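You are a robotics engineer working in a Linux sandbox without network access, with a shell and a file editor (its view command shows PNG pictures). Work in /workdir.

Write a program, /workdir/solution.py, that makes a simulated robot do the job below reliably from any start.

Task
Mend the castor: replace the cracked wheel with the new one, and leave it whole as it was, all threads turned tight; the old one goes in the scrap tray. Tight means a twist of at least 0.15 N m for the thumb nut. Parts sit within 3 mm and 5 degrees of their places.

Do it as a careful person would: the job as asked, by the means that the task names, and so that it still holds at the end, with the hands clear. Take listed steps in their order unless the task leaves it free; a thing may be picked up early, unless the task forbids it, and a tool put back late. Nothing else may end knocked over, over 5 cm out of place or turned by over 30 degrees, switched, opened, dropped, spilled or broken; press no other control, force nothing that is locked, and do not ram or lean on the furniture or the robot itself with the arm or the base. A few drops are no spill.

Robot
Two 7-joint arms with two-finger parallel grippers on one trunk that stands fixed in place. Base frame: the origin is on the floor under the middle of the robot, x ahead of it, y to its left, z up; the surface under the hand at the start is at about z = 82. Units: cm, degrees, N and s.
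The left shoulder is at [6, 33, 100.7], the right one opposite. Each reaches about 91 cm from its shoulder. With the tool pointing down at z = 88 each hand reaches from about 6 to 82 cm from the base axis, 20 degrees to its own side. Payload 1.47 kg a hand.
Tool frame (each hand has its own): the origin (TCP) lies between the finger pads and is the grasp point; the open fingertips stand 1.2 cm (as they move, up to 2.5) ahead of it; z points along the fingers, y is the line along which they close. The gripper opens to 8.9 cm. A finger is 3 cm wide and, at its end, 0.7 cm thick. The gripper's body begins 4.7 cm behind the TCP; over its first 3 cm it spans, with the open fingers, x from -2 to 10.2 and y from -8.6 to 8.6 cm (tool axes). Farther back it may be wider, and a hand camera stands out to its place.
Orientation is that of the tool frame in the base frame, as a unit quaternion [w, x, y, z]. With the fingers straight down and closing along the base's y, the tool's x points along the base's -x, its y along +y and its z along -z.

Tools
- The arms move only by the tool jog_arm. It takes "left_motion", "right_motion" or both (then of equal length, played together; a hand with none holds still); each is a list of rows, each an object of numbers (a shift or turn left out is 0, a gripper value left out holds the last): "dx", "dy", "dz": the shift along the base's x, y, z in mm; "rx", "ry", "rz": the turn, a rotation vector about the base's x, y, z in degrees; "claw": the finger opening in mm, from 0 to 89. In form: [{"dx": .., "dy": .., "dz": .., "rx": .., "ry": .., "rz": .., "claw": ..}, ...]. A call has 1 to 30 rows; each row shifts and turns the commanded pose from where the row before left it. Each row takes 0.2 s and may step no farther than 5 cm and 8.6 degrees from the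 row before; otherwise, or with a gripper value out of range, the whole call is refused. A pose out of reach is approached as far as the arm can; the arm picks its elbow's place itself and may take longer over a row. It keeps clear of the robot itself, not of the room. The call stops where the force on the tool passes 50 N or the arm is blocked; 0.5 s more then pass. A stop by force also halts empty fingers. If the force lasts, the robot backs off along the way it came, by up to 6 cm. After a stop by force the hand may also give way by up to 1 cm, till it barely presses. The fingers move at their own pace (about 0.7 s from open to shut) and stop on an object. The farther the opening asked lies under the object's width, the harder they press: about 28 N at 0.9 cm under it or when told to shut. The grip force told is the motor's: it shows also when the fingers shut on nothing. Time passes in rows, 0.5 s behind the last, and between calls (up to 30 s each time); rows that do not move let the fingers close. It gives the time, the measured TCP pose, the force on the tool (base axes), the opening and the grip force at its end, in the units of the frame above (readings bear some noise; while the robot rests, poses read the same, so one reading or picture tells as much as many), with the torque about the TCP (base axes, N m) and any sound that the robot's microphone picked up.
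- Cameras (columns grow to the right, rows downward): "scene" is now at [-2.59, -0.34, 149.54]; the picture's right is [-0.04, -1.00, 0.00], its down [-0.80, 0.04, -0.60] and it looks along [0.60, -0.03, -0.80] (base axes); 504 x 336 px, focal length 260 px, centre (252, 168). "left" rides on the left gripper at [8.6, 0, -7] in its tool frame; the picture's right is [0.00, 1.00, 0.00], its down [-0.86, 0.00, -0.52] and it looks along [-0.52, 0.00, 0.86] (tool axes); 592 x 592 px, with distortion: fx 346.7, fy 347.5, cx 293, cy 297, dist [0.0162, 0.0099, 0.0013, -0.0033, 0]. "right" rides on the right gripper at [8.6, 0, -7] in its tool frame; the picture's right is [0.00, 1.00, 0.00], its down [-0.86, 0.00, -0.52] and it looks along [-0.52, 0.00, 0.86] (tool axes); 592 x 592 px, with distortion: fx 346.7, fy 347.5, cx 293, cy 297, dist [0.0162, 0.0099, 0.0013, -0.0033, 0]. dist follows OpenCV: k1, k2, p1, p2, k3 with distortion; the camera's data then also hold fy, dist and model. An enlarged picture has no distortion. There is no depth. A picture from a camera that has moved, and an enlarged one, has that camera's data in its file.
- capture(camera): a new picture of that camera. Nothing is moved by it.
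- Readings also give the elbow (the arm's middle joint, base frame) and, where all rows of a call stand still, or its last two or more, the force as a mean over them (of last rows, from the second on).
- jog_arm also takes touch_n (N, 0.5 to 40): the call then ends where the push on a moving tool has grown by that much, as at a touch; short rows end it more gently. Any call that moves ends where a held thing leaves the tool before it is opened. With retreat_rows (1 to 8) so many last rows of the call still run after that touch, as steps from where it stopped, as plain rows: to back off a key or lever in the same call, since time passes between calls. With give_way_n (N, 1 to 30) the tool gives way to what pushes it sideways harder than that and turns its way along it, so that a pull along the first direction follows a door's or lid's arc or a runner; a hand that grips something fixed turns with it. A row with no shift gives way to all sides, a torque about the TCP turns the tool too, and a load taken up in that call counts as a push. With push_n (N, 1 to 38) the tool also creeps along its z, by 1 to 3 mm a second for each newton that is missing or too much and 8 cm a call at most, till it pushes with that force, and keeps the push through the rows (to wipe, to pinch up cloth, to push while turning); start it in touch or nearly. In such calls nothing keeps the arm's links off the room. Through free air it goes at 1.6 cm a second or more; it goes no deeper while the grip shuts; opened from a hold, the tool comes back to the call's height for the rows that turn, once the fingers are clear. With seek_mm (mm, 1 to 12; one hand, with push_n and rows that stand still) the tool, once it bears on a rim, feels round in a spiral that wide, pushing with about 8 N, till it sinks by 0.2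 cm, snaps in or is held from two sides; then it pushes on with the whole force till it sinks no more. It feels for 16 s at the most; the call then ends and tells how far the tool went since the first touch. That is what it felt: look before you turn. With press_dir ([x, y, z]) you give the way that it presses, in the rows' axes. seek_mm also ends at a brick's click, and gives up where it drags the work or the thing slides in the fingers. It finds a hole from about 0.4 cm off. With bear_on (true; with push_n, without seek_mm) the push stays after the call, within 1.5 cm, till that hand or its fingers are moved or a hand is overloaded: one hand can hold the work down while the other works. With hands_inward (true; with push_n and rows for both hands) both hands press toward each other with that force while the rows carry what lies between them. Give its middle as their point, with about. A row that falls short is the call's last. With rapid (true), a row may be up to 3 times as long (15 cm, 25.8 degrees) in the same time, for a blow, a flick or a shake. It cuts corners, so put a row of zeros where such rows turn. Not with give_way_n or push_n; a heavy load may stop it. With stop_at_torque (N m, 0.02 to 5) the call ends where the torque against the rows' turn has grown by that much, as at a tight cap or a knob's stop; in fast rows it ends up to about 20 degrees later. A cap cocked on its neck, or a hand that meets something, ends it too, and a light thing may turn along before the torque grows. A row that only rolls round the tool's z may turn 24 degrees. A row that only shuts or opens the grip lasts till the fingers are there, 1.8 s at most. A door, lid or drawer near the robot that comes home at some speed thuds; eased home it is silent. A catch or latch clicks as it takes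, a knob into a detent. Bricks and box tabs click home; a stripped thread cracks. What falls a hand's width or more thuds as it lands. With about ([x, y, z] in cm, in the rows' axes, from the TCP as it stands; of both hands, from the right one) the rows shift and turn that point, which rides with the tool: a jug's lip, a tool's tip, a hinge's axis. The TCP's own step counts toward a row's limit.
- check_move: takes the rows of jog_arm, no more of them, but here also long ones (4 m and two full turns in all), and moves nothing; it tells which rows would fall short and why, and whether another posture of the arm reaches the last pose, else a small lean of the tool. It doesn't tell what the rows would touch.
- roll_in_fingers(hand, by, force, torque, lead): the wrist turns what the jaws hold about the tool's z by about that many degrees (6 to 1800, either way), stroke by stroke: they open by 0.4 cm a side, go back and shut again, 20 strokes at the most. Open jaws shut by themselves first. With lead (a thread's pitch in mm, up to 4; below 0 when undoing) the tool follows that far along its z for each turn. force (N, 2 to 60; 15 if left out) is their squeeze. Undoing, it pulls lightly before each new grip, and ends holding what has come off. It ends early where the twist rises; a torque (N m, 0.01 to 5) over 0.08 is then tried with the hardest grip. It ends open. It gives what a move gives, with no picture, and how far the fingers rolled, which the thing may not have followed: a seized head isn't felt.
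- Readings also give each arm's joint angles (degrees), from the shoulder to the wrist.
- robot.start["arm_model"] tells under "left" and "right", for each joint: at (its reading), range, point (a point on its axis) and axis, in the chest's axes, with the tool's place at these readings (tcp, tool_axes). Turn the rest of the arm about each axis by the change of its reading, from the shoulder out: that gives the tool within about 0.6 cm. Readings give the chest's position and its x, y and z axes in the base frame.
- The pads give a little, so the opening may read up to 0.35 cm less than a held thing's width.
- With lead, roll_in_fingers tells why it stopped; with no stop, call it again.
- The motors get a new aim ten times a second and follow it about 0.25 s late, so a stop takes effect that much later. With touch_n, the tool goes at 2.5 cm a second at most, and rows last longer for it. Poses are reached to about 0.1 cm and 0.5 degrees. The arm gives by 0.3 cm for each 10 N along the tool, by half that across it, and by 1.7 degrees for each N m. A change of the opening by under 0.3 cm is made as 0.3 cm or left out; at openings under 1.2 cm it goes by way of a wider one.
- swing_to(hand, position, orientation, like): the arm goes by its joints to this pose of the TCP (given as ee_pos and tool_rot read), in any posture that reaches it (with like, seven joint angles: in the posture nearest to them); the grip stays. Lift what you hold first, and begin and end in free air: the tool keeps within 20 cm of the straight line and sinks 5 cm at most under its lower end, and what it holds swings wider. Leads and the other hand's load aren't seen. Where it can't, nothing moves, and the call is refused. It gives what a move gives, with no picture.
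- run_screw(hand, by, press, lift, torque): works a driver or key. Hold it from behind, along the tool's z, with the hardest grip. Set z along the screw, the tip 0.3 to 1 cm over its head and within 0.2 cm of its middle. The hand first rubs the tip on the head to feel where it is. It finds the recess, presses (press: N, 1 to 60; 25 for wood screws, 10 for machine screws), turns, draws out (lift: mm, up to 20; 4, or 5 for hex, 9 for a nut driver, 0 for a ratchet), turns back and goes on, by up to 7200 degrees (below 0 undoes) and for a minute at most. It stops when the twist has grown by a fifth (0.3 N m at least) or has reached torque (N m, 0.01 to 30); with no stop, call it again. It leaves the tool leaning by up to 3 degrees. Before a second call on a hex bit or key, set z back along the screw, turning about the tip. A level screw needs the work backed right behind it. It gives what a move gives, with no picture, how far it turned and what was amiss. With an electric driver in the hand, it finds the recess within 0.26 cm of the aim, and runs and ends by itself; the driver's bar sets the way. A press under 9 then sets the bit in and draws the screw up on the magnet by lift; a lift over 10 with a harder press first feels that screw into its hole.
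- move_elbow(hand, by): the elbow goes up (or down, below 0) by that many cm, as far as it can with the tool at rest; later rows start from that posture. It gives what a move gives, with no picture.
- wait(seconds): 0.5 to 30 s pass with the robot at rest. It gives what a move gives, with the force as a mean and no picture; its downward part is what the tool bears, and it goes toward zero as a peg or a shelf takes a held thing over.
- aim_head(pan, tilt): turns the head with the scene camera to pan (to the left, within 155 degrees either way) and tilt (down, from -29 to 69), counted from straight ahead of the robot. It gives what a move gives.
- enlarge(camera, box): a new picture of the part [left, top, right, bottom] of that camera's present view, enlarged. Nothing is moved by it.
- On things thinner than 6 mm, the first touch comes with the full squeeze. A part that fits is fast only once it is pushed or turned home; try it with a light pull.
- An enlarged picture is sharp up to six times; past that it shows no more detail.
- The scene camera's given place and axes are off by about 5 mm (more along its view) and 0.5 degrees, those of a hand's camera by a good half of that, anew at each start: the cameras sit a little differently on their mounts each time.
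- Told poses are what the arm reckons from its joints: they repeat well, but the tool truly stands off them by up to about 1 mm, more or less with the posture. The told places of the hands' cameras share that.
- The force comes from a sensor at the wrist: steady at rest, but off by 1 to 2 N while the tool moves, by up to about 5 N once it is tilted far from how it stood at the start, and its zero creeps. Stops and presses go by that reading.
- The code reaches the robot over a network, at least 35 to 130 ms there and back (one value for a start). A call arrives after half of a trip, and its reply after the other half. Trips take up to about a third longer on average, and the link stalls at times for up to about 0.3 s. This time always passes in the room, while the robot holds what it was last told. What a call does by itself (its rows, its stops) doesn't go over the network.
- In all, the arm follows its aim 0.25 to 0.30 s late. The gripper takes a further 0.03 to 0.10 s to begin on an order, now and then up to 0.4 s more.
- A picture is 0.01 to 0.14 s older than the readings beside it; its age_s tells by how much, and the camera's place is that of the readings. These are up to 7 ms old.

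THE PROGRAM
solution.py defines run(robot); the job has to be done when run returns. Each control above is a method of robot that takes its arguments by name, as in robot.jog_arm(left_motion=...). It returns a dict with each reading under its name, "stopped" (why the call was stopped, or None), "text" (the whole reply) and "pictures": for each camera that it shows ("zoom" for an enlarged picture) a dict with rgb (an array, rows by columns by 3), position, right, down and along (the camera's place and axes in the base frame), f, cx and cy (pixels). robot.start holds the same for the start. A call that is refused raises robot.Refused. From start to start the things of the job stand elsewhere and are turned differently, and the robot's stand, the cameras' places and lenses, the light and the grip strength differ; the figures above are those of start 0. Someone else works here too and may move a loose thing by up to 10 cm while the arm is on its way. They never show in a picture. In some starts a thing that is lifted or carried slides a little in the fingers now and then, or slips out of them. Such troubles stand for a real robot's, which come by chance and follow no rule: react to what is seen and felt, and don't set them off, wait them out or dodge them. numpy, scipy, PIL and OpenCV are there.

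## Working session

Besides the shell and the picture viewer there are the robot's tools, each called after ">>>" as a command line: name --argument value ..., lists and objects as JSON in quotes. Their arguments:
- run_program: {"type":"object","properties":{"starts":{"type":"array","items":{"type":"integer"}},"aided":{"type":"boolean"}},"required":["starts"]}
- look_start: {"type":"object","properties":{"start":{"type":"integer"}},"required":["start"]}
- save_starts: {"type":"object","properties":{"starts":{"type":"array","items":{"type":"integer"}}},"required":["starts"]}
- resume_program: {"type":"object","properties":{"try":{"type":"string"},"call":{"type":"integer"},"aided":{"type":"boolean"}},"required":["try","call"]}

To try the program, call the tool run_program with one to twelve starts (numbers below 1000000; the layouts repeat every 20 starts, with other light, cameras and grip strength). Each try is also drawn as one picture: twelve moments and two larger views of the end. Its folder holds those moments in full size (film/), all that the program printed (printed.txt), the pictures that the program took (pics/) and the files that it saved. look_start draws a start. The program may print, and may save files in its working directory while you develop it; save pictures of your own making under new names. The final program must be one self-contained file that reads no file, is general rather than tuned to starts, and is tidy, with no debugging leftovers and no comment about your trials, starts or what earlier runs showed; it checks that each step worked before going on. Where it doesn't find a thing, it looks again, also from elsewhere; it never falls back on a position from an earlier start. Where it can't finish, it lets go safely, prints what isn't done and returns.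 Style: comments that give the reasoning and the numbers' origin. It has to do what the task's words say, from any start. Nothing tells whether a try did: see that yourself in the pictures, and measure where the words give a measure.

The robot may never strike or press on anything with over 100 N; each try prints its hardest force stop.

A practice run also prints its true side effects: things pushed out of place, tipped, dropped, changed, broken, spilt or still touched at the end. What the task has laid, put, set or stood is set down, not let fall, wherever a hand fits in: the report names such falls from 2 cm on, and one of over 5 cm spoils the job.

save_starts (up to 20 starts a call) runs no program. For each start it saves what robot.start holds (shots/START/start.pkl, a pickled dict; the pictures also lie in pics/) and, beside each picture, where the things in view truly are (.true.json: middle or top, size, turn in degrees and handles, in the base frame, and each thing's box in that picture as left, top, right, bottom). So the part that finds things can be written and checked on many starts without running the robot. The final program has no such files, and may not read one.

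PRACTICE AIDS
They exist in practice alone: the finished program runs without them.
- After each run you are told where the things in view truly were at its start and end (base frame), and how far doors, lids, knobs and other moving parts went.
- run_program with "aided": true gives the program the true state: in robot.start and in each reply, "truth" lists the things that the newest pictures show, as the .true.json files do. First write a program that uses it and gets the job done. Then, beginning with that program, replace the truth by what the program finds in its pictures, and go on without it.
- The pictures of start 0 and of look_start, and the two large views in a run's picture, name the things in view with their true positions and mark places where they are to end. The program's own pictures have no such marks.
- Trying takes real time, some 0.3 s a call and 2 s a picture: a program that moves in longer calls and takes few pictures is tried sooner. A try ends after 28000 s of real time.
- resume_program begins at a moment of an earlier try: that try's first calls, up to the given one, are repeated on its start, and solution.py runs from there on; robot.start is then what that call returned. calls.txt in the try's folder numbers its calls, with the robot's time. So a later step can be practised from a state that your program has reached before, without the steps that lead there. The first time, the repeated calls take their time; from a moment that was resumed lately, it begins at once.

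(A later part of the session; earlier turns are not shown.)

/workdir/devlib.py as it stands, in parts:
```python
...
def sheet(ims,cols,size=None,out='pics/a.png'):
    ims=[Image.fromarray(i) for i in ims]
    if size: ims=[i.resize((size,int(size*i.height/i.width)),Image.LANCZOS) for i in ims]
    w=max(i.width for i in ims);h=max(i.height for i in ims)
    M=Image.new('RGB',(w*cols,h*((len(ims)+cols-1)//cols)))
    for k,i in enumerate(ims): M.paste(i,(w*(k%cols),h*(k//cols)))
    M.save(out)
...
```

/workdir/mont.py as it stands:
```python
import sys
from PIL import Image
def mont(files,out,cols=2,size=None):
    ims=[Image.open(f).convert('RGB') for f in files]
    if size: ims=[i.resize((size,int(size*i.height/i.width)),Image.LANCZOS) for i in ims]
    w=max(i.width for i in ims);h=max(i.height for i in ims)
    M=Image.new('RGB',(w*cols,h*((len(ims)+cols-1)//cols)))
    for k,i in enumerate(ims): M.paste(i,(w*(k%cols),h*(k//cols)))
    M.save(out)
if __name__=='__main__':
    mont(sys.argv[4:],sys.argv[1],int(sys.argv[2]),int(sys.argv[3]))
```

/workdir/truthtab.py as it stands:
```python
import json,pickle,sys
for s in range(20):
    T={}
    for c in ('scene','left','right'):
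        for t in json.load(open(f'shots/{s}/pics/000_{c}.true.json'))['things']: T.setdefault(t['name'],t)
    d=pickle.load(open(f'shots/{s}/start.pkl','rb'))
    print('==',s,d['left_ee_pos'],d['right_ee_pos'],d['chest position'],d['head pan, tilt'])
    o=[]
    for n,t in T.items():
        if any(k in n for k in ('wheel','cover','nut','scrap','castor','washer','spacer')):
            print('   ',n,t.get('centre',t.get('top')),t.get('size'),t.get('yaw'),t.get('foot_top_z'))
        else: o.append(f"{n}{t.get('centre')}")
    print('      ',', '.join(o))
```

```bash
cd /workdir && cat src/c_vision.py && cat devlib.py && cat lib0.py && cat t2.py
```

```text
# ---------------------------------------------------------------------------
# Vision: a thing is where its outline lies on edges and its spots show its colours.
# ---------------------------------------------------------------------------

BENCH_RGB = np.float32([80, 110, 150])      # every picture is balanced to show the bench like this
FOUND = 0.5                                 # right poses score 0.6 and more, wrong ones under 0.4

# How far a fit may shift (cm) and turn (degrees) a thing along and about x, y and z.
LEVEL = np.array([1, 1, 1e-3, 1e-3, 1e-3, 10])
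FREE = np.array([1, 1, 1, 20, 20, 20])


def sample(image, pixels):
    pixels = np.asarray(pixels, np.float32)
    return cv2.remap(image, pixels, None, cv2.INTER_LINEAR)


def colour_masks(rgb):
    """Which pixels show which colour. Ratios to the bench cancel brightness and colour cast."""
    rgb = cv2.GaussianBlur(rgb.astype(np.float32), (0, 0), 1.2) + 2
    red, green, blue = rgb.transpose(2, 0, 1)
    bluish = (blue > 1.4 * red) & (green > 1.1 * red) & (blue > 60)
    if bluish.mean() > 0.02:
        rgb = rgb * BENCH_RGB / np.median(rgb[bluish], axis=0)
    red, green, blue = np.log(rgb).transpose(2, 0, 1)
    blueness, greenness = blue - red, green - (red + blue) / 2
    brightness = np.log(rgb.mean(axis=2) / BENCH_RGB.mean())
    grey = (abs(blueness) < 0.33) & (abs(greenness) < 0.12)
    return {"bench": (blueness > 0.38) & (blueness < 0.9) & (abs(greenness) < 0.12),
            "orange": (blueness < -0.4) & (greenness > -0.12) & (red - green > 0.2),
            "red": (red - green > 0.4) & (greenness < -0.12),
            "beige": grey & (blueness < -0.02),
            "dark": grey & (brightness < 0.2),
            "light": grey & (brightness > 0.05)}


class View:
    """A picture without distortion, the camera's pose, and the pixels that the hand leaves free."""

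    def __init__(self, picture, pose):
        self.pose = pose
        self.focal, self.centre = picture["f"], np.float32([picture["cx"], picture["cy"]]) - 0.5
        self.lab = cv2.cvtColor(picture["rgb"].astype(np.float32) / 255, cv2.COLOR_RGB2Lab)
        self.colours = {name: np.float32(mask) for name, mask in colour_masks(picture["rgb"]).items()}
        self.free = np.zeros(self.lab.shape[:2], np.float32)
        self.free[3:-3, 3:-3] = 1
        self.edges = self.edge_map(1.2)

    def edge_map(self, blur):
        """Per pixel, the squared colour step as a vector at twice its angle (so without a sign)."""
        lab = cv2.GaussianBlur(self.lab, (0, 0), blur) * (2.5 * blur / 8)
        dx, dy = cv2.Sobel(lab, -1, 1, 0), cv2.Sobel(lab, -1, 0, 1)
        return np.dstack([(dx * dx - dy * dy).sum(axis=2), (2 * dx * dy).sum(axis=2)])

    def project(self, points):
        """Pixels of points that are given in the camera's frame."""
        return points[..., :2] * (self.focal / np.maximum(points[..., 2:], 1)) + self.centre

    def pixels(self, points):
        return self.project(apply(inv(self.pose), points))

    def scale(self, point):
        """Pixels to the cm at that point."""
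        return self.focal / norm(point - origin(self.pose))

    def paint(self, image, points, value, margin):
        """Fill the picture of a convex solid, and a margin (cm) round it."""
        polygon = cv2.convexHull(np.int32(self.pixels(points).round()))
        cv2.fillConvexPoly(image, polygon, value)
        cv2.polylines(image, [polygon], True, value, 1 + int(2 * margin * self.scale(points.mean(axis=0))))

    def outline(self, pieces, to_camera, spacing):
        """Points on the pieces' outlines and lines, and their normals in the picture.
        Cameras look from above, so later (higher) pieces hide earlier ones."""
        face = [1, 1, np.sign(inv(to_camera)[2, 3])]
        points, normals = np.zeros((0, 3)), np.zeros((0, 2))
        for piece in pieces:
            flat = self.project(apply(to_camera, piece.hull))
            corners = cv2.convexHull(np.float32(flat), returnPoints=False)[:, 0]
            sides = np.roll(flat[corners], -1, axis=0) - flat[corners]
            outward = sides[:, ::-1] * [1, -1] / (norm(sides, axis=1)[:, None] + 1e-9)
            beyond = self.project(apply(to_camera, points)) @ outward.T - (flat[corners] * outward).sum(axis=1)
            shown = beyond.max(axis=1) > 2
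            points, normals = points[shown], normals[shown]
            for loop in [piece.hull[corners]] + [line * face for line in piece.lines]:
                loop = np.vstack([loop, loop[:1]])
                length = np.r_[0, np.cumsum(norm(np.diff(loop, axis=0), axis=1))]
                at = np.linspace(0, length[-1], max(8, int(length[-1] / spacing)), endpoint=False)
                new = np.column_stack([np.interp(at, length, column) for column in loop.T])
                flat = self.project(apply(to_camera, new))
                along = np.roll(flat, -1, axis=0) - np.roll(flat, 1, axis=0)
                points = np.vstack([points, new])
                normals = np.vstack([normals, along[:, ::-1] * [1, -1] / (norm(along, axis=1)[:, None] + 1e-9)])
        return points, normals

    def match(self, pieces, to_camera, reach):
        """For each outline point, the best edge within the reach (cm) across the outline:
        points, normals, how far off the edge is (pixels), how clear it is, and whether it is in view."""
        points, normals = self.outline(pieces, to_camera, 0.15)
        flat = self.project(apply(to_camera, points))
        reach = max(2, int(round(reach * self.focal / norm(origin(to_camera)))))
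        steps = np.arange(-reach - 1, reach + 2)
        edges = sample(self.edges, flat[:, None] + normals[:, None] * steps[:, None])
        strength = np.sqrt(np.maximum(0, (edges * doubled(normals)[:, None]).sum(axis=2)))
        before, here, after = strength[:, :-2], strength[:, 1:-1], strength[:, 2:]
        peaks = here * ((here >= before) & (here > after))
        best = np.arange(len(flat)), (np.sqrt(peaks) * np.exp(-0.5 * (steps[1:-1] / reach) ** 2)).argmax(axis=1)
        between = (after - before)[best] / np.maximum(2 * (2 * here - before - after)[best], 1e-6)
        in_view = sample(self.free, flat[None])[0]
        clear = np.clip((peaks[best] - 1.5) / 4, 0, 1)     # grain makes steps of 1 to 2 in Lab
        return points, normals, steps[1:-1][best[1]] + between.clip(-0.5, 0.5), clear * in_view, in_view

    def spots(self, pieces, pose):
        """Per colour, the spots that face both the ceiling's light and this camera."""
        to_eye = origin(self.pose) - origin(pose)
        between = to_eye / norm(to_eye) + [0, 0, 0.5]
        between = pose[:3, :3].T @ between / norm(between)
        for piece in pieces:
            for colour, spots in piece.spots.items():
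                facing = spots[:, 3:] @ between > 0.55
                if facing.any():
                    yield colour, spots[facing, :3]

    def spread(self, points, turned, places):
        """The pixels of a turned thing's points, for each of many places."""
        to_camera = inv(self.pose)
        offsets = np.float32(points @ (to_camera @ turned)[:3, :3].T)
        return self.project(np.float32(apply(to_camera, places))[:, None] + offsets)


def doubled(normals):
    return np.c_[normals[:, 0] ** 2 - normals[:, 1] ** 2, 2 * normals[:, 0] * normals[:, 1]]


def colour_score(pieces, views, turned, places):
    """For each place, the share of the spots in view that show their colour (the least of any colour)."""
    right, seen, count = {}, {}, {}
    for view in views:
        for colour, spots in view.spots(pieces, placed(turned, places.mean(axis=0))):
            pixels = view.spread(spots, turned, places)
            free = sample(view.free, pixels)
            right[colour] = right.get(colour, 0) + (sample(view.colours[colour], pixels) * free).sum(axis=1)
            seen[colour] = seen.get(colour, 0) + free.sum(axis=1)
            count[colour] = count.get(colour, 0) + len(spots)
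    if not count:
        return np.zeros(len(places))
    return sum(right.values()) / np.maximum(sum(seen.values()), 0.3 * sum(count.values()))


def score(thing, views, pose):
    """How well the pictures bear a pose out, from 0 to 1."""
    on_edge = seen = count = 0
    for view in views:
        _, _, off, clear, in_view = view.match(thing.pieces, inv(view.pose) @ pose, 0.12)
        on_edge += (clear * (abs(off) < max(1.5, 0.08 * view.scale(origin(pose))))).sum()
        seen, count = seen + in_view.sum(), count + len(off)
    colour = colour_score(thing.pieces, views, pose, origin(pose)[None])[0]
    return on_edge / max(seen, 0.3 * count) * min(1.0, colour / 0.8)


def adjust(pieces, views, to_camera, leeway, reaches, first=None):
    """The values for which the outlines, at to_camera(values, view), lie best on the edges.
    Robust least squares, with edges sought within ever shorter reaches; `first` may give
    each view a pose of its own for the first search."""
    values = np.zeros(len(leeway))
    for reach in reaches:
        matches, clear = [], []
        for view, pose in zip(views, first or [to_camera(values, view) for view in views]):
            points, normals, off, weight, _ = view.match(pieces, pose, reach)
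            edges = view.project(apply(pose, points)) + normals * off[:, None]
            matches.append((view, points, normals * pose[2, 3] / view.focal, edges))
            clear.append(weight)

        def misses(trial):
            return np.concatenate([((view.project(apply(to_camera(trial, view), points)) - edges) * normals).sum(axis=1)
                                   for view, points, normals, edges in matches])

        # Neighbouring points err alike: a view counts as 25 measurements good to 0.03 cm.
        clear = np.concatenate(clear)
        clear = clear * 25 * len(views) / max(25, clear.sum()) / 0.03 ** 2
        miss = misses(values)
        slopes = np.column_stack([(misses(values + 1e-3 * unit) - miss) / 1e-3 for unit in np.eye(len(values))])
        left = 0 * miss if first else miss
        for _ in range(4):
            weights = clear / (1 + (3 * left / reach) ** 2)
            step = np.linalg.solve(slopes.T @ (slopes * weights[:, None]) + np.diag(leeway ** -2.0),
                                   -slopes.T @ (weights * miss) - values / leeway ** 2)
            left = miss + slopes @ step
        values, first = values + step, None
    return values


def refine(thing, views, pose, leeway, axes=np.eye(4), reaches=(0.4, 0.3, 0.2, 0.12, 0.08)):
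    """The best pose nearby; the leeway is meant along and about the given axes."""
    axes = placed(axes, origin(pose))
    rest = inv(axes) @ pose
    values = adjust(thing.pieces, views, lambda trial, view: inv(view.pose) @ axes @ nudge(trial) @ rest,
                    leeway, reaches)
    return axes @ nudge(values) @ rest


def find(thing, views, turns, places, leeway, axes=np.eye(4), blur=0.15):
    """Try every turn at every place, refine the likeliest, and return the best pose, or None."""
    middle = places.mean(axis=0)
    directions = []
    for view in views:
        edges = view.edge_map(max(1.0, blur * view.scale(middle)))
        directions.append(edges * (view.free / (norm(edges, axis=2) + 30))[..., None])

    # The outline depends on the line of sight, so it is made anew for each square of 9 cm.
    squares = np.round((places[:, :2] - middle[:2]) / 9) @ [1, 1000]
    guesses = []
    for square, turned in itertools.product(np.unique(squares), turns):
        here = places[squares == square]
        here = here[here[:, 2] + thing.lowest(placed(turned, 0)) > -0.4]
        colour = colour_score(thing.pieces, views, turned, here) if len(here) else np.zeros(0)
        here, colour = here[colour > 0.5], colour[colour > 0.5]
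        if len(here):
            fit = 0
            for view, edges in zip(views, directions):
                pose = placed(turned, here.mean(axis=0))
                points, normals = view.outline(thing.pieces, inv(view.pose) @ pose, thing.radius / 7)
                fit += (sample(edges, view.spread(points, turned, here)) * doubled(normals)).mean(axis=(1, 2))
            best = np.argmax(fit * colour)
            guesses.append((fit[best] * colour[best], placed(turned, here[best])))

    tried, best, best_score = [], None, FOUND
    for _, guess in sorted(guesses, key=lambda guess: -guess[0]):
        if len(tried) < 8 and not any(apart(guess, other) < 1 and norm(guess[:3, :3] - other[:3, :3]) < 0.6
                                      for other in tried):
            tried.append(guess)
            pose = refine(thing, views, guess, leeway, axes)
            rating = score(thing, views, pose)
            if rating > best_score:
                best, best_score = pose, rating
    return best


def coloured_places(thing, views, places):
    """Those places round which the pictures show enough of the thing's main colour."""
    colour = next(iter(thing.pieces[0].spots))
    shares, seen = 0, 0
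    for view in views:
        size = max(3, int(1.4 * thing.radius * view.scale(places.mean(axis=0))))
        share = cv2.blur(view.colours[colour] * view.free, (size, size))
        free = cv2.blur(view.free, (size, size), borderType=cv2.BORDER_CONSTANT)
        pixels = view.pixels(places).round().astype(int)
        inside = ((pixels >= 0) & (pixels < free.shape[::-1])).all(axis=1)
        columns, rows = (pixels * inside[:, None]).T
        shares, seen = shares + share[rows, columns] * inside, seen + free[rows, columns] * inside
    return places[shares > 0.2 * np.maximum(seen, 0.3)]


def find_lying(thing, views, middle, reach, height=None):
    """Find a thing that lies level within the reach of a point; on the bench, unless a height is given."""
    height = -thing.lowest(np.eye(4)) if height is None else height
    step = 0.2 + 0.05 * thing.radius
    places = grid(middle[0] + span(reach, step), middle[1] + span(reach, step), [height])
    places = coloured_places(thing, views, places)
    if len(places):
        return find(thing, views, thing.level_turns(10), places, LEVEL, blur=step / 2)
    return None
import pickle,json,time,glob,sys
from PIL import Image
for f in sorted(glob.glob('src/*.py')): exec(compile(open(f).read(),f,'exec'))
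def told(pic,bench=82):
    T=np.eye(4); T[:3,:3]=Rotation.from_matrix(np.c_[pic['right'],pic['down'],pic['along']]).as_matrix(); T[:3,3]=pic['position']; T[2,3]-=bench; return T
def mkview(pic,pose):
    v=View(pic,pose); v.rgb=pic['rgb']; return v
def draw(v,items):
    im=(v.rgb*(0.6+0.4*v.free[...,None])).astype('u1')
    for th,pose in items:
        if pose is None: continue
        T=inv(v.pose)@pose; P=v.outline(th.pieces,T,0.15)[0]
        for q in v.project(apply(T,P)): cv2.circle(im,tuple((q*16).round().astype(int)),10,(0,255,0),-1,cv2.LINE_AA,4)
    return im
def sheet(ims,cols,size=None,out='pics/a.png'):
    ims=[Image.fromarray(i) for i in ims]
    if size: ims=[i.resize((size,int(size*i.height/i.width)),Image.LANCZOS) for i in ims]
    w=max(i.width for i in ims);h=max(i.height for i in ims)
    M=Image.new('RGB',(w*cols,h*((len(ims)+cols-1)//cols)))
    for k,i in enumerate(ims): M.paste(i,(w*(k%cols),h*(k//cols)))
    M.save(out)
def ps(p): return None if p is None else f'{np.round(origin(p),2)} h{heading(p):.1f} t{tilt(p):.1f}'
import numpy as np, pickle
from scipy.spatial.transform import Rotation as Rot
def q2R(q): return Rot.from_quat([q[1],q[2],q[3],q[0]])
def down(yaw=0,pitch=0):
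    return Rot.from_euler('z',yaw,degrees=True)*Rot.from_euler('y',pitch,degrees=True)*Rot.from_quat([0,1,0,0])
class Arm:
    def __init__(s,robot,hand):
        s.r=robot; s.h=hand; s.last=robot.start
    @property
    def pos(s): return np.array(s.last[s.h+'_ee_pos'])
    @property
    def rot(s): return q2R(s.last[s.h+'_tool_rot'])
    def show(s,tag=''):
        l=s.last;h=s.h
        e=(s.rot*down().inv()).as_euler('ZYX',degrees=True)
        print(tag,'t',l['time'],'pos',l[h+'_ee_pos'],'ypr',np.round(e,1),'F',l[h+'_ft_force'],'T',l[h+'_ft_torque'],'w',l[h+'_grip_width'],'g',l[h+'_grip_force'],'j7',l[h+'_joint angles'][6],'stop',l['stopped'])
    def jog(s,rows,**k):
        s.last=s.r.jog_arm(**{s.h+'_motion':rows},**k); return s.last
    def go(s,p=None,R=None,claw=None,step=3.0,astep=8,**k):
        d=np.zeros(3) if p is None else np.array(p)-s.pos
        rv=np.zeros(3) if R is None else (R*s.rot.inv()).as_rotvec(degrees=True)
        n=int(max(1,np.ceil(np.linalg.norm(d)/step),np.ceil(np.linalg.norm(rv)/astep)))
        row=dict(zip(('dx','dy','dz','rx','ry','rz'),map(float,np.r_[d*10/n,rv/n])))
        if claw is not None: row['claw']=claw
        while n>0:
            s.jog([row]*min(n,30),**k); n-=30
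            if s.last['stopped']: break
        return s.last
    def claw(s,w): return s.jog([{'claw':w}])
def truth(rep,name):
    t=rep['truth']
    if isinstance(t,dict): t=t['things']
    for x in t:
        if x['name']==name: return x
def setup(robot):
    global R,L,look,fine,probe,tail
    R=Arm(robot,'right'); L=Arm(robot,'left')
    def short(t): return None if t is None else (t['name'],t['centre'],t['yaw'],t['tilt'])
    def look(n=None,box=[146,200,446,500]):
        r=robot.enlarge(camera='right',box=box)
        if n: print(short(truth(r,n)), short(truth(r,'castor housing')))
        return r
    def fine(p,Rm=None):
        for i in range(3):
            R.go(p,down() if Rm is None else Rm)
            if np.linalg.norm((R.pos-p)[:2])<0.02: break
    def probe(p,offs,n):
        for o in offs:
            fine(np.array(p)+[o[0],o[1],0],down(o[2] if len(o)>2 else 0))
            a=R.pos
            R.jog([{'dz':-1}]*n,touch_n=8)
            l=R.last
            print(o,a,'->',l['right_ee_pos'],l['right_ft_force'],bool(l['stopped']))
            R.go([R.pos[0],R.pos[1],p[2]])
    def tail(): print('   ',{k:v for k,v in R.last.items() if not k.startswith(('left','right_e','right_t','right_f','right_g','right_j','chest','head','text','truth','pictures','time'))})
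DATA=[]
def snap(robot,A,tag,box=[0,0,592,592],cam=None):
    r=robot.enlarge(camera=cam or A.h,box=box)
    DATA.append(dict(tag=tag,cam=cam or A.h,pic=r['pictures']['zoom'],pos=A.last[A.h+'_ee_pos'],rot=A.last[A.h+'_tool_rot'],w=A.last[A.h+'_grip_width'],after={k:v for k,v in robot.wait(seconds=0.5).items() if k.startswith(A.h)},truth=r.get('truth')))
    pickle.dump(DATA,open('data.pkl','wb'))
def orbit(robot,A,tag,c,views,half=150):
    for yaw,pitch,dist in views:
        Rm=down(yaw,pitch)
        p=np.array(c)-Rm.apply([-0.42,0,0.907])*dist-Rm.apply([8.6,0,-7])
        A.go([A.pos[0],A.pos[1],max(A.pos[2],96)])
        A.go([p[0],p[1],max(p[2],96)],Rm); A.go(p,Rm)
        snap(robot,A,tag,[293-half,257-half,293+half,257+half])
exec(open('devlib.py').read())
old,new,plate,nut,tray=make_wheel('old','beige'),make_wheel('new','orange'),make_plate(),make_nut(),make_tray()
FOUND=0.05
D=pickle.load(open('geo.pkl','rb')); C=nudge(np.load('x.npy')[:6])
th=dict(whole=(Castor([old,plate,nut]),[48,2]),bare=(Castor([]),[48,2]),tray=(tray,[48,20]),plate=(plate,[35,11]),nut=(nut,[37,-3]),wheel=(new,[52,-17]))
for i,d in enumerate(D[:33]):
    if i%2 and i<20: continue
    v=mkview(d['pic'],told(d['pic'],82.05)@C); t,m=th[d['tag']]; t0=time.time()
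    p=find_lying(t,[v],m,5)
    print(d['tag'],ps(p),p is not None and round(score(t,[v],p),2),p is not None and colour_score(t.pieces,[v],p,origin(p)[None]).round(2),round(time.time()-t0,2))
for s in range(20):
    d=pickle.load(open(f'shots/{s}/start.pkl','rb')); pic=d['pictures']['scene']; v=mkview(pic,told(pic))
    T={t['name']:t for t in json.load(open(f'shots/{s}/pics/000_scene.true.json'))['things']}
    o=[]
    for t,n in ((th['whole'][0],'thumb nut'),(tray,'scrap tray'),(new,'wheel')):
        t0=time.time(); p=find_lying(t,[v],[48,0],40)
        o.append(f"{None if p is None else (np.round(origin(p)[:2]-T[n]['centre'][:2],1).tolist(),round(heading(p)),round(float(score(t,[v],p)),2))} {time.time()-t0:.1f}s")
    print(s,*o)
```

```bash
cd /workdir && cat > t3.py <<'E'
exec(open('devlib.py').read())
D=pickle.load(open('geo.pkl','rb'))
for i,d in enumerate(D): print(i,d['tag'],d['pos'],d['rot'],d['w'],round(d['pic']['f']))
sheet([D[i]['pic']['rgb'] for i in (0,1,2,10,11,20,24,27,30,33,34,35)],4,400)
E
python3 t3.py; cat solution.py; ls runs/004_start0/pics runs/005_start0/pics runs/006_start0/pics runs/007_start0/pics | grep -v json | tr '\n' ' '
```

```text
0 whole [48.84, 2.06, 97.15] [0.0, 0.001, 1.0, 0.001] 8.88 791
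1 whole [45.1, 1.99, 105.21] [0.0, 0.001, 1.0, -0.004] 8.88 791
2 whole [53.88, 1.91, 95.74] [-0.216, 0.002, 0.976, 0.0] 8.88 791
3 whole [48.9, 2.1, 97.09] [0.0, 0.502, 0.865, 0.002] 8.88 791
4 whole [48.96, 8.4, 98.39] [0.12, 0.697, 0.696, -0.123] 8.88 791
5 whole [49.15, 2.22, 97.03] [0.001, 0.867, 0.498, -0.003] 8.88 791
6 whole [49.16, 2.05, 97.06] [0.001, 1.0, 0.004, -0.001] 8.88 791
7 whole [54.11, 1.98, 100.89] [-0.002, 0.996, -0.002, -0.089] 8.88 791
8 whole [49.02, 1.75, 97.06] [0.0, -0.706, 0.708, 0.002] 8.88 791
9 whole [52.97, 2.09, 105.17] [-0.001, 1.0, 0.001, -0.002] 8.88 791
10 whole [49.03, 5.89, 105.18] [-0.001, 0.706, 0.708, 0.001] 8.88 791
11 bare [49.66, 1.93, 95.19] [0.003, 0.001, 1.0, -0.001] 8.88 686
12 bare [53.98, 1.94, 93.98] [-0.217, 0.0, 0.976, -0.003] 8.88 686
13 bare [48.97, 6.96, 96.92] [0.123, 0.696, 0.697, -0.124] 8.88 686
14 bare [48.39, 2.12, 95.32] [0.001, 1.0, 0.002, 0.0] 8.88 686
15 bare [49.01, 2.63, 95.24] [0.001, -0.706, 0.708, -0.001] 8.88 686
16 bare [50.92, 1.95, 100.66] [-0.001, 1.0, -0.004, 0.002] 8.88 686
17 bare [49.01, 1.33, 95.27] [-0.001, 0.707, 0.707, 0.001] 8.88 686
18 tray [47.74, 19.93, 95.09] [-0.001, 0.002, 1.0, 0.003] 8.88 686
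19 tray [47.89, 20.21, 95.15] [0.001, 0.38, 0.925, 0.0] 8.88 686
20 tray [47.89, 20.18, 95.01] [0.003, 0.708, 0.706, 0.001] 8.88 686
21 plate [38.93, 7.01, 90.04] [0.0, 0.001, 1.0, 0.0] 8.88 857
22 plate [41.38, 7.02, 88.9] [-0.174, 0.0, 0.985, -0.001] 8.88 857
23 plate [35.78, 8.18, 93.54] [0.079, 0.377, 0.922, -0.036] 8.88 857
24 plate [37.11, 6.3, 92.75] [0.001, 0.708, 0.706, 0.002] 8.88 857
25 nut [38.84, -2.92, 90.28] [-0.001, 0.002, 1.0, -0.002] 8.88 1467
26 nut [41.34, -2.98, 89.1] [-0.175, -0.002, 0.985, -0.003] 8.88 1467
27 nut [34.71, -2.99, 91.84] [0.174, 0.001, 0.985, 0.002] 8.88 1467
28 nut [37.01, -3.59, 92.98] [0.001, 0.707, 0.708, -0.002] 8.88 1467
29 wheel [53.73, -17.77, 92.44] [0.0, 0.0, 1.0, -0.001] 8.88 935
30 wheel [56.85, -17.78, 91.57] [-0.175, 0.002, 0.984, -0.002] 8.88 935
31 wheel [48.24, -17.62, 93.3] [0.216, 0.001, 0.976, 0.0] 8.88 935
32 wheel [53.37, -17.75, 96.01] [0.002, 1.0, 0.002, -0.001] 8.88 935
33 fingers [35.97, -22.01, 89.99] [0.0, 0.002, 1.0, -0.003] 8.88 352
34 fingers [35.97, -22.01, 89.99] [0.0, 0.002, 1.0, -0.003] 5.55 352
35 fingers [35.97, -22.01, 89.99] [0.0, 0.002, 1.0, -0.003] 2.75 352
import numpy as np, pickle
from scipy.spatial.transform import Rotation as Rot
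def q2R(q): return Rot.from_quat([q[1],q[2],q[3],q[0]])
def down(yaw=0,pitch=0):
    return Rot.from_euler('z',yaw,degrees=True)*Rot.from_euler('y',pitch,degrees=True)*Rot.from_quat([0,1,0,0])
class Arm:
    def __init__(s,robot,hand):
        s.r=robot; s.h=hand; s.last=robot.start
    @property
    def pos(s): return np.array(s.last[s.h+'_ee_pos'])
    @property
    def rot(s): return q2R(s.last[s.h+'_tool_rot'])
    def show(s,tag=''):
        l=s.last;h=s.h
        e=(s.rot*down().inv()).as_euler('ZYX',degrees=True)
        print(tag,'t',l['time'],'pos',l[h+'_ee_pos'],'ypr',np.round(e,1),'F',l[h+'_ft_force'],'T',l[h+'_ft_torque'],'w',l[h+'_grip_width'],'g',l[h+'_grip_force'],'j7',l[h+'_joint angles'][6],'stop',l['stopped'])
    def jog(s,rows,**k):
        s.last=s.r.jog_arm(**{s.h+'_motion':rows},**k); return s.last
    def go(s,p=None,R=None,claw=None,step=3.0,astep=8,**k):
        d=np.zeros(3) if p is None else np.array(p)-s.pos
        rv=np.zeros(3) if R is None else (R*s.rot.inv()).as_rotvec(degrees=True)
        n=int(max(1,np.ceil(np.linalg.norm(d)/step),np.ceil(np.linalg.norm(rv)/astep)))
        row=dict(zip(('dx','dy','dz','rx','ry','rz'),map(float,np.r_[d*10/n,rv/n])))
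        if claw is not None: row['claw']=claw
        while n>0:
            s.jog([row]*min(n,30),**k); n-=30
            if s.last['stopped']: break
        return s.last
    def claw(s,w): return s.jog([{'claw':w}])
def truth(rep,name):
    t=rep['truth']
    if isinstance(t,dict): t=t['things']
    for x in t:
        if x['name']==name: return x
def setup(robot):
    global R,L,look,fine,probe,tail
    R=Arm(robot,'right'); L=Arm(robot,'left')
    def short(t): return None if t is None else (t['name'],t['centre'],t['yaw'],t['tilt'])
    def look(n=None,box=[146,200,446,500]):
        r=robot.enlarge(camera='right',box=box)
        if n: print(short(truth(r,n)), short(truth(r,'castor housing')))
        return r
    def fine(p,Rm=None):
        for i in range(3):
            R.go(p,down() if Rm is None else Rm)
            if np.linalg.norm((R.pos-p)[:2])<0.02: break
    def probe(p,offs,n):
        for o in offs:
            fine(np.array(p)+[o[0],o[1],0],down(o[2] if len(o)>2 else 0))
            a=R.pos
            R.jog([{'dz':-1}]*n,touch_n=8)
            l=R.last
            print(o,a,'->',l['right_ee_pos'],l['right_ft_force'],bool(l['stopped']))
            R.go([R.pos[0],R.pos[1],p[2]])
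    def tail(): print('   ',{k:v for k,v in R.last.items() if not k.startswith(('left','right_e','right_t','right_f','right_g','right_j','chest','head','text','truth','pictures','time'))})
DATA=[]
def snap(robot,A,tag,box=[0,0,592,592],cam=None):
    r=robot.enlarge(camera=cam or A.h,box=box)
    DATA.append(dict(tag=tag,cam=cam or A.h,pic=r['pictures']['zoom'],pos=A.last[A.h+'_ee_pos'],rot=A.last[A.h+'_tool_rot'],w=A.last[A.h+'_grip_width'],after={k:v for k,v in robot.wait(seconds=0.5).items() if k.startswith(A.h)},truth=r.get('truth')))
    pickle.dump(DATA,open('data.pkl','wb'))
def orbit(robot,A,tag,c,views,half=150):
    for yaw,pitch,dist in views:
        Rm=down(yaw,pitch)
        p=np.array(c)-Rm.apply([-0.42,0,0.907])*dist-Rm.apply([8.6,0,-7])
        A.go([A.pos[0],A.pos[1],max(A.pos[2],96)])
        A.go([p[0],p[1],max(p[2],96)],Rm); A.go(p,Rm)
        snap(robot,A,tag,[293-half,257-half,293+half,257+half])
def run(robot):
    setup(robot)
    L.go([28,38,112])
    orbit(robot,R,'whole',[49,2,85],[(0,0,21),(0,0,30),(0,25,21),(-60,0,21),(-90,-20,24),(-120,0,21),(-180,0,21),(-180,-10,26),(-270,0,21),(-180,0,30),(-90,0,30)],130)
runs/004_start0/pics: 068_right.png 071_right.png 074_right.png 077_right.png 080_right.png 083_right.png 086_right.png 088_right.png 089_zoom.png  runs/005_start0/pics: 091_zoom.png 097_zoom.png 100_zoom.png 103_zoom.png 106_zoom.png 112_zoom.png 115_zoom.png 118_zoom.png 121_zoom.png 127_zoom.png 129_zoom.png 131_zoom.png 134_zoom.png 137_zoom.png 142_zoom.png  runs/006_start0/pics: 144_zoom.png 147_zoom.png 150_zoom.png 154_zoom.png 196_zoom.png 202_zoom.png 205_zoom.png 208_zoom.png 216_zoom.png 254_zoom.png 257_zoom.png 260_zoom.png 263_zoom.png 271_zoom.png 312_zoom.png  runs/007_start0/pics: 218_zoom.png 222_zoom.png 225_zoom.png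 228_zoom.png 231_zoom.png 239_zoom.png 244_zoom.png 
```

View /workdir/pics/a.png

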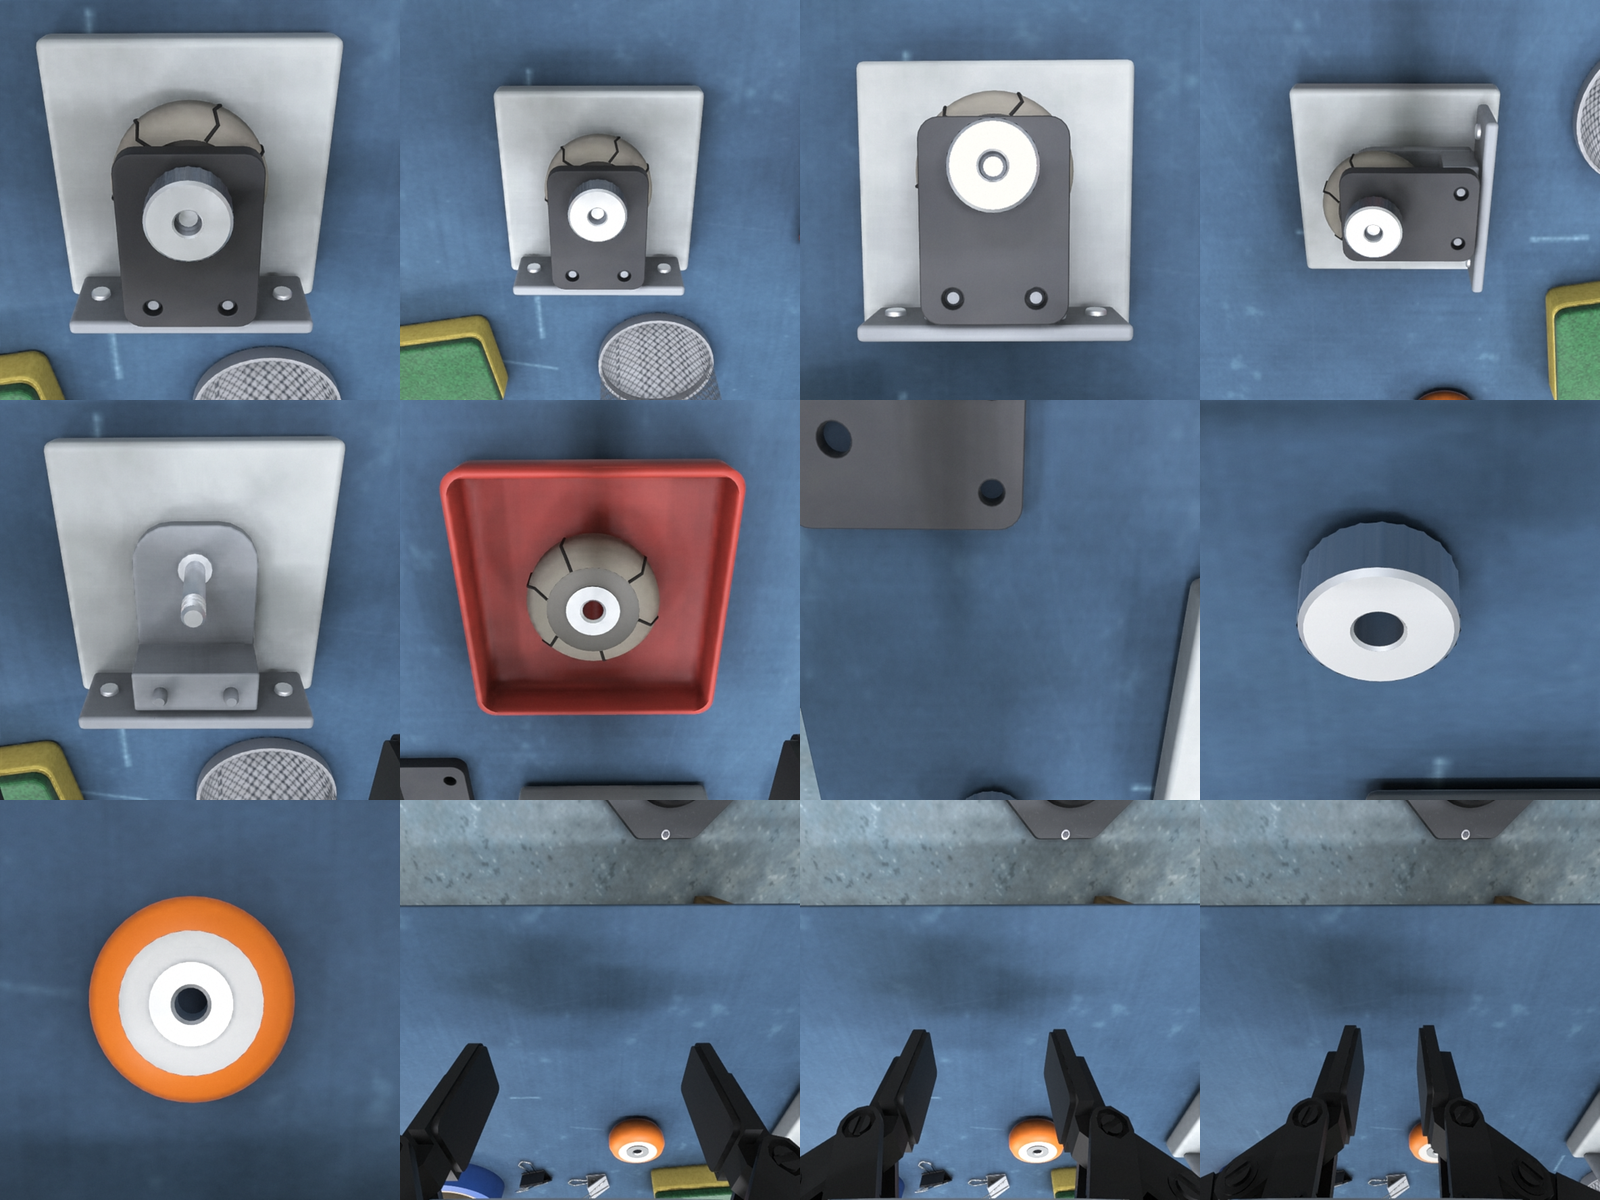

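View /workdir/start0/pics/000_scene.png

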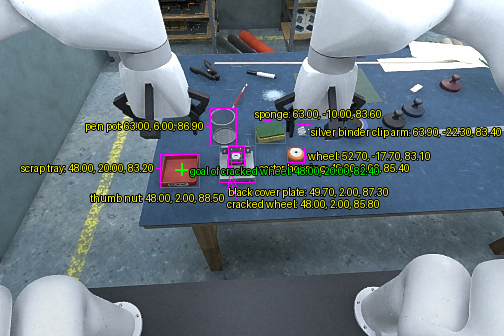

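```bash
cd /workdir && python3 mont.py pics/a.png 6 280 runs/005_start0/pics/*zoom.png runs/006_start0/pics/*zoom.png && cat runs/006_start0/pics/150_zoom.json | head -30; python3 truthtab.py | head -40
```

```text
{"position": [40.65, -10.98, 91.66], "right": [-0.0005, 1.0, -0.0015], "down": [0.8567, 0.0012, 0.5157], "along": [0.5157, -0.001, -0.8567], "f": 686.8, "cx": 288.7, "cy": 192.9, "age_s": 0.04}== 0 [36.59, 14.15, 112.67] [36.14, -15.12, 111.23] [-0.01, 0.01, 100.72] [-2.6, 53.0]
    wheel [52.7, -17.7, 83.1] [5.6, 5.3, 2.2] -7.0 [82.0, 84.2]
    black cover plate [49.7, 2.0, 87.3] [5.0, 6.9, 0.8] -90.0 [86.9, 87.7]
    thumb nut [48.0, 2.0, 88.5] [2.8, 2.7, 1.5] -90.0 [87.7, 89.2]
    cracked wheel [48.0, 2.0, 85.8] [5.6, 5.3, 2.2] -90.0 [84.7, 86.9]
    scrap [48.0, 20.0, 82.4] [10.4, 10.4] -90.0 None
    scrap tray [48.0, 20.0, 83.2] [11.0, 11.0, 2.5] -90.0 [82.0, 84.5]
    castor housing [49.0, 2.0, 85.4] [11.0, 11.0, 6.8] -90.0 [82.0, 88.8]
       pen pot[63.0, 6.0, 86.9], sponge[63.0, -10.0, 83.6], silver binder clip arm[63.9, -22.3, 83.4], black binder clip arm[62.1, -29.7, 83.4], silver binder clip[64.0, -23.1, 82.7], black binder clip[61.3, -30.0, 82.7], sharpener crank[73.0, 27.6, 93.2]
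== 1 [38.39, 25.73, 109.69] [37.38, -11.65, 112.84] [0.01, 0.01, 100.7] [7.8, 56.9]
    wheel [41.5, -6.3, 83.1] [5.6, 5.3, 2.2] 150.0 [82.0, 84.2]
    black cover plate [39.7, 7.0, 87.3] [5.0, 6.9, 0.8] -90.0 [86.9, 87.7]
    thumb nut [38.0, 7.0, 88.5] [2.8, 2.7, 1.5] -90.0 [87.7, 89.2]
    cracked wheel [38.0, 7.0, 85.8] [5.6, 5.3, 2.2] -90.0 [84.7, 86.9]
    scrap [38.0, 25.0, 82.4] [10.4, 10.4] -90.0 None
    scrap tray [38.0, 25.0, 83.2] [11.0, 11.0, 2.5] -90.0 [82.0, 84.5]
    castor housing [39.0, 7.0, 85.4] [11.0, 11.0, 6.8] -90.0 [82.0, 88.8]
       sharpener crank[63.0, 32.6, 93.2], pen pot[53.0, 11.0, 86.9], sponge[53.0, -5.0, 83.6], silver binder clip arm[53.9, -17.3, 83.4], silver binder clip[54.0, -18.2, 82.7], black binder clip arm[52.1, -24.7, 83.4], black binder clip[51.3, -25.0, 82.7], white marking chalk[62.8, -15.1, 82.3], masking tape[55.0, -35.0, 83.2]
== 2 [38.2, 8.58, 109.35] [32.05, -22.48, 116.82] [0.02, -0.01, 100.69] [-11.8, 54.3]
    wheel [46.6, -28.0, 83.1] [5.6, 5.3, 2.2] -57.0 [82.0, 84.2]
    black cover plate [44.8, -13.0, 87.3] [5.0, 6.9, 0.8] -90.0 [86.9, 87.7]
    thumb nut [43.0, -13.0, 88.5] [2.8, 2.7, 1.5] -90.0 [87.7, 89.2]
    cracked wheel [43.0, -13.0, 85.8] [5.6, 5.3, 2.2] -90.0 [84.7, 86.9]
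    scrap [43.0, 5.0, 82.4] [10.4, 10.4] -90.0 None
    scrap tray [43.0, 5.0, 83.2] [11.0, 11.0, 2.5] -90.0 [82.0, 84.5]
    castor housing [44.0, -13.0, 85.4] [11.0, 11.0, 6.8] -90.0 [82.0, 88.8]
       sharpener crank[68.0, 12.6, 93.2], pen pot[58.0, -9.0, 86.9], sponge[58.0, -25.0, 83.6]
== 3 [37.84, 9.95, 113.76] [37.01, -27.78, 111.09] [0.01, 0.0, 100.71] [1.8, 54.6]
    wheel [42.1, -21.3, 83.1] [5.6, 5.3, 2.2] -107.0 [82.0, 84.2]
    black cover plate [49.8, -8.0, 87.3] [5.0, 6.9, 0.8] -90.0 [86.9, 87.7]
    thumb nut [48.0, -8.0, 88.5] [2.8, 2.7, 1.5] -90.0 [87.7, 89.2]
    cracked wheel [48.0, -8.0, 85.8] [5.6, 5.3, 2.2] -90.0 [84.7, 86.9]
    scrap [48.0, 10.0, 82.4] [10.4, 10.4] -90.0 None
    scrap tray [48.0, 10.0, 83.2] [11.0, 11.0, 2.5] -90.0 [82.0, 84.5]
    castor housing [49.0, -8.0, 85.4] [11.0, 11.0, 6.8] -90.0 [82.0, 88.8]
       sponge[63.0, -20.0, 83.6], silver binder clip arm[63.9, -32.3, 83.4], black binder clip arm[62.1, -39.7, 83.4], silver binder clip[64.0, -33.1, 82.7], black binder clip[61.3, -40.0, 82.7], pen pot[63.0, -4.0, 86.9], sharpener crank[73.0, 17.6, 93.2]
== 4 [37.39, 11.74, 110.58] [34.64, -18.2, 114.97] [0.0, 0.01, 100.72] [0.4, 49.1]
    wheel [57.9, -14.7, 83.1] [5.6, 5.3, 2.2] 29.0 [82.0, 84.2]
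    black cover plate [54.7, -3.0, 87.3] [5.0, 6.9, 0.8] -90.0 [86.9, 87.7]
    thumb nut [53.0, -3.0, 88.5] [2.8, 2.7, 1.5] -90.0 [87.7, 89.2]
```

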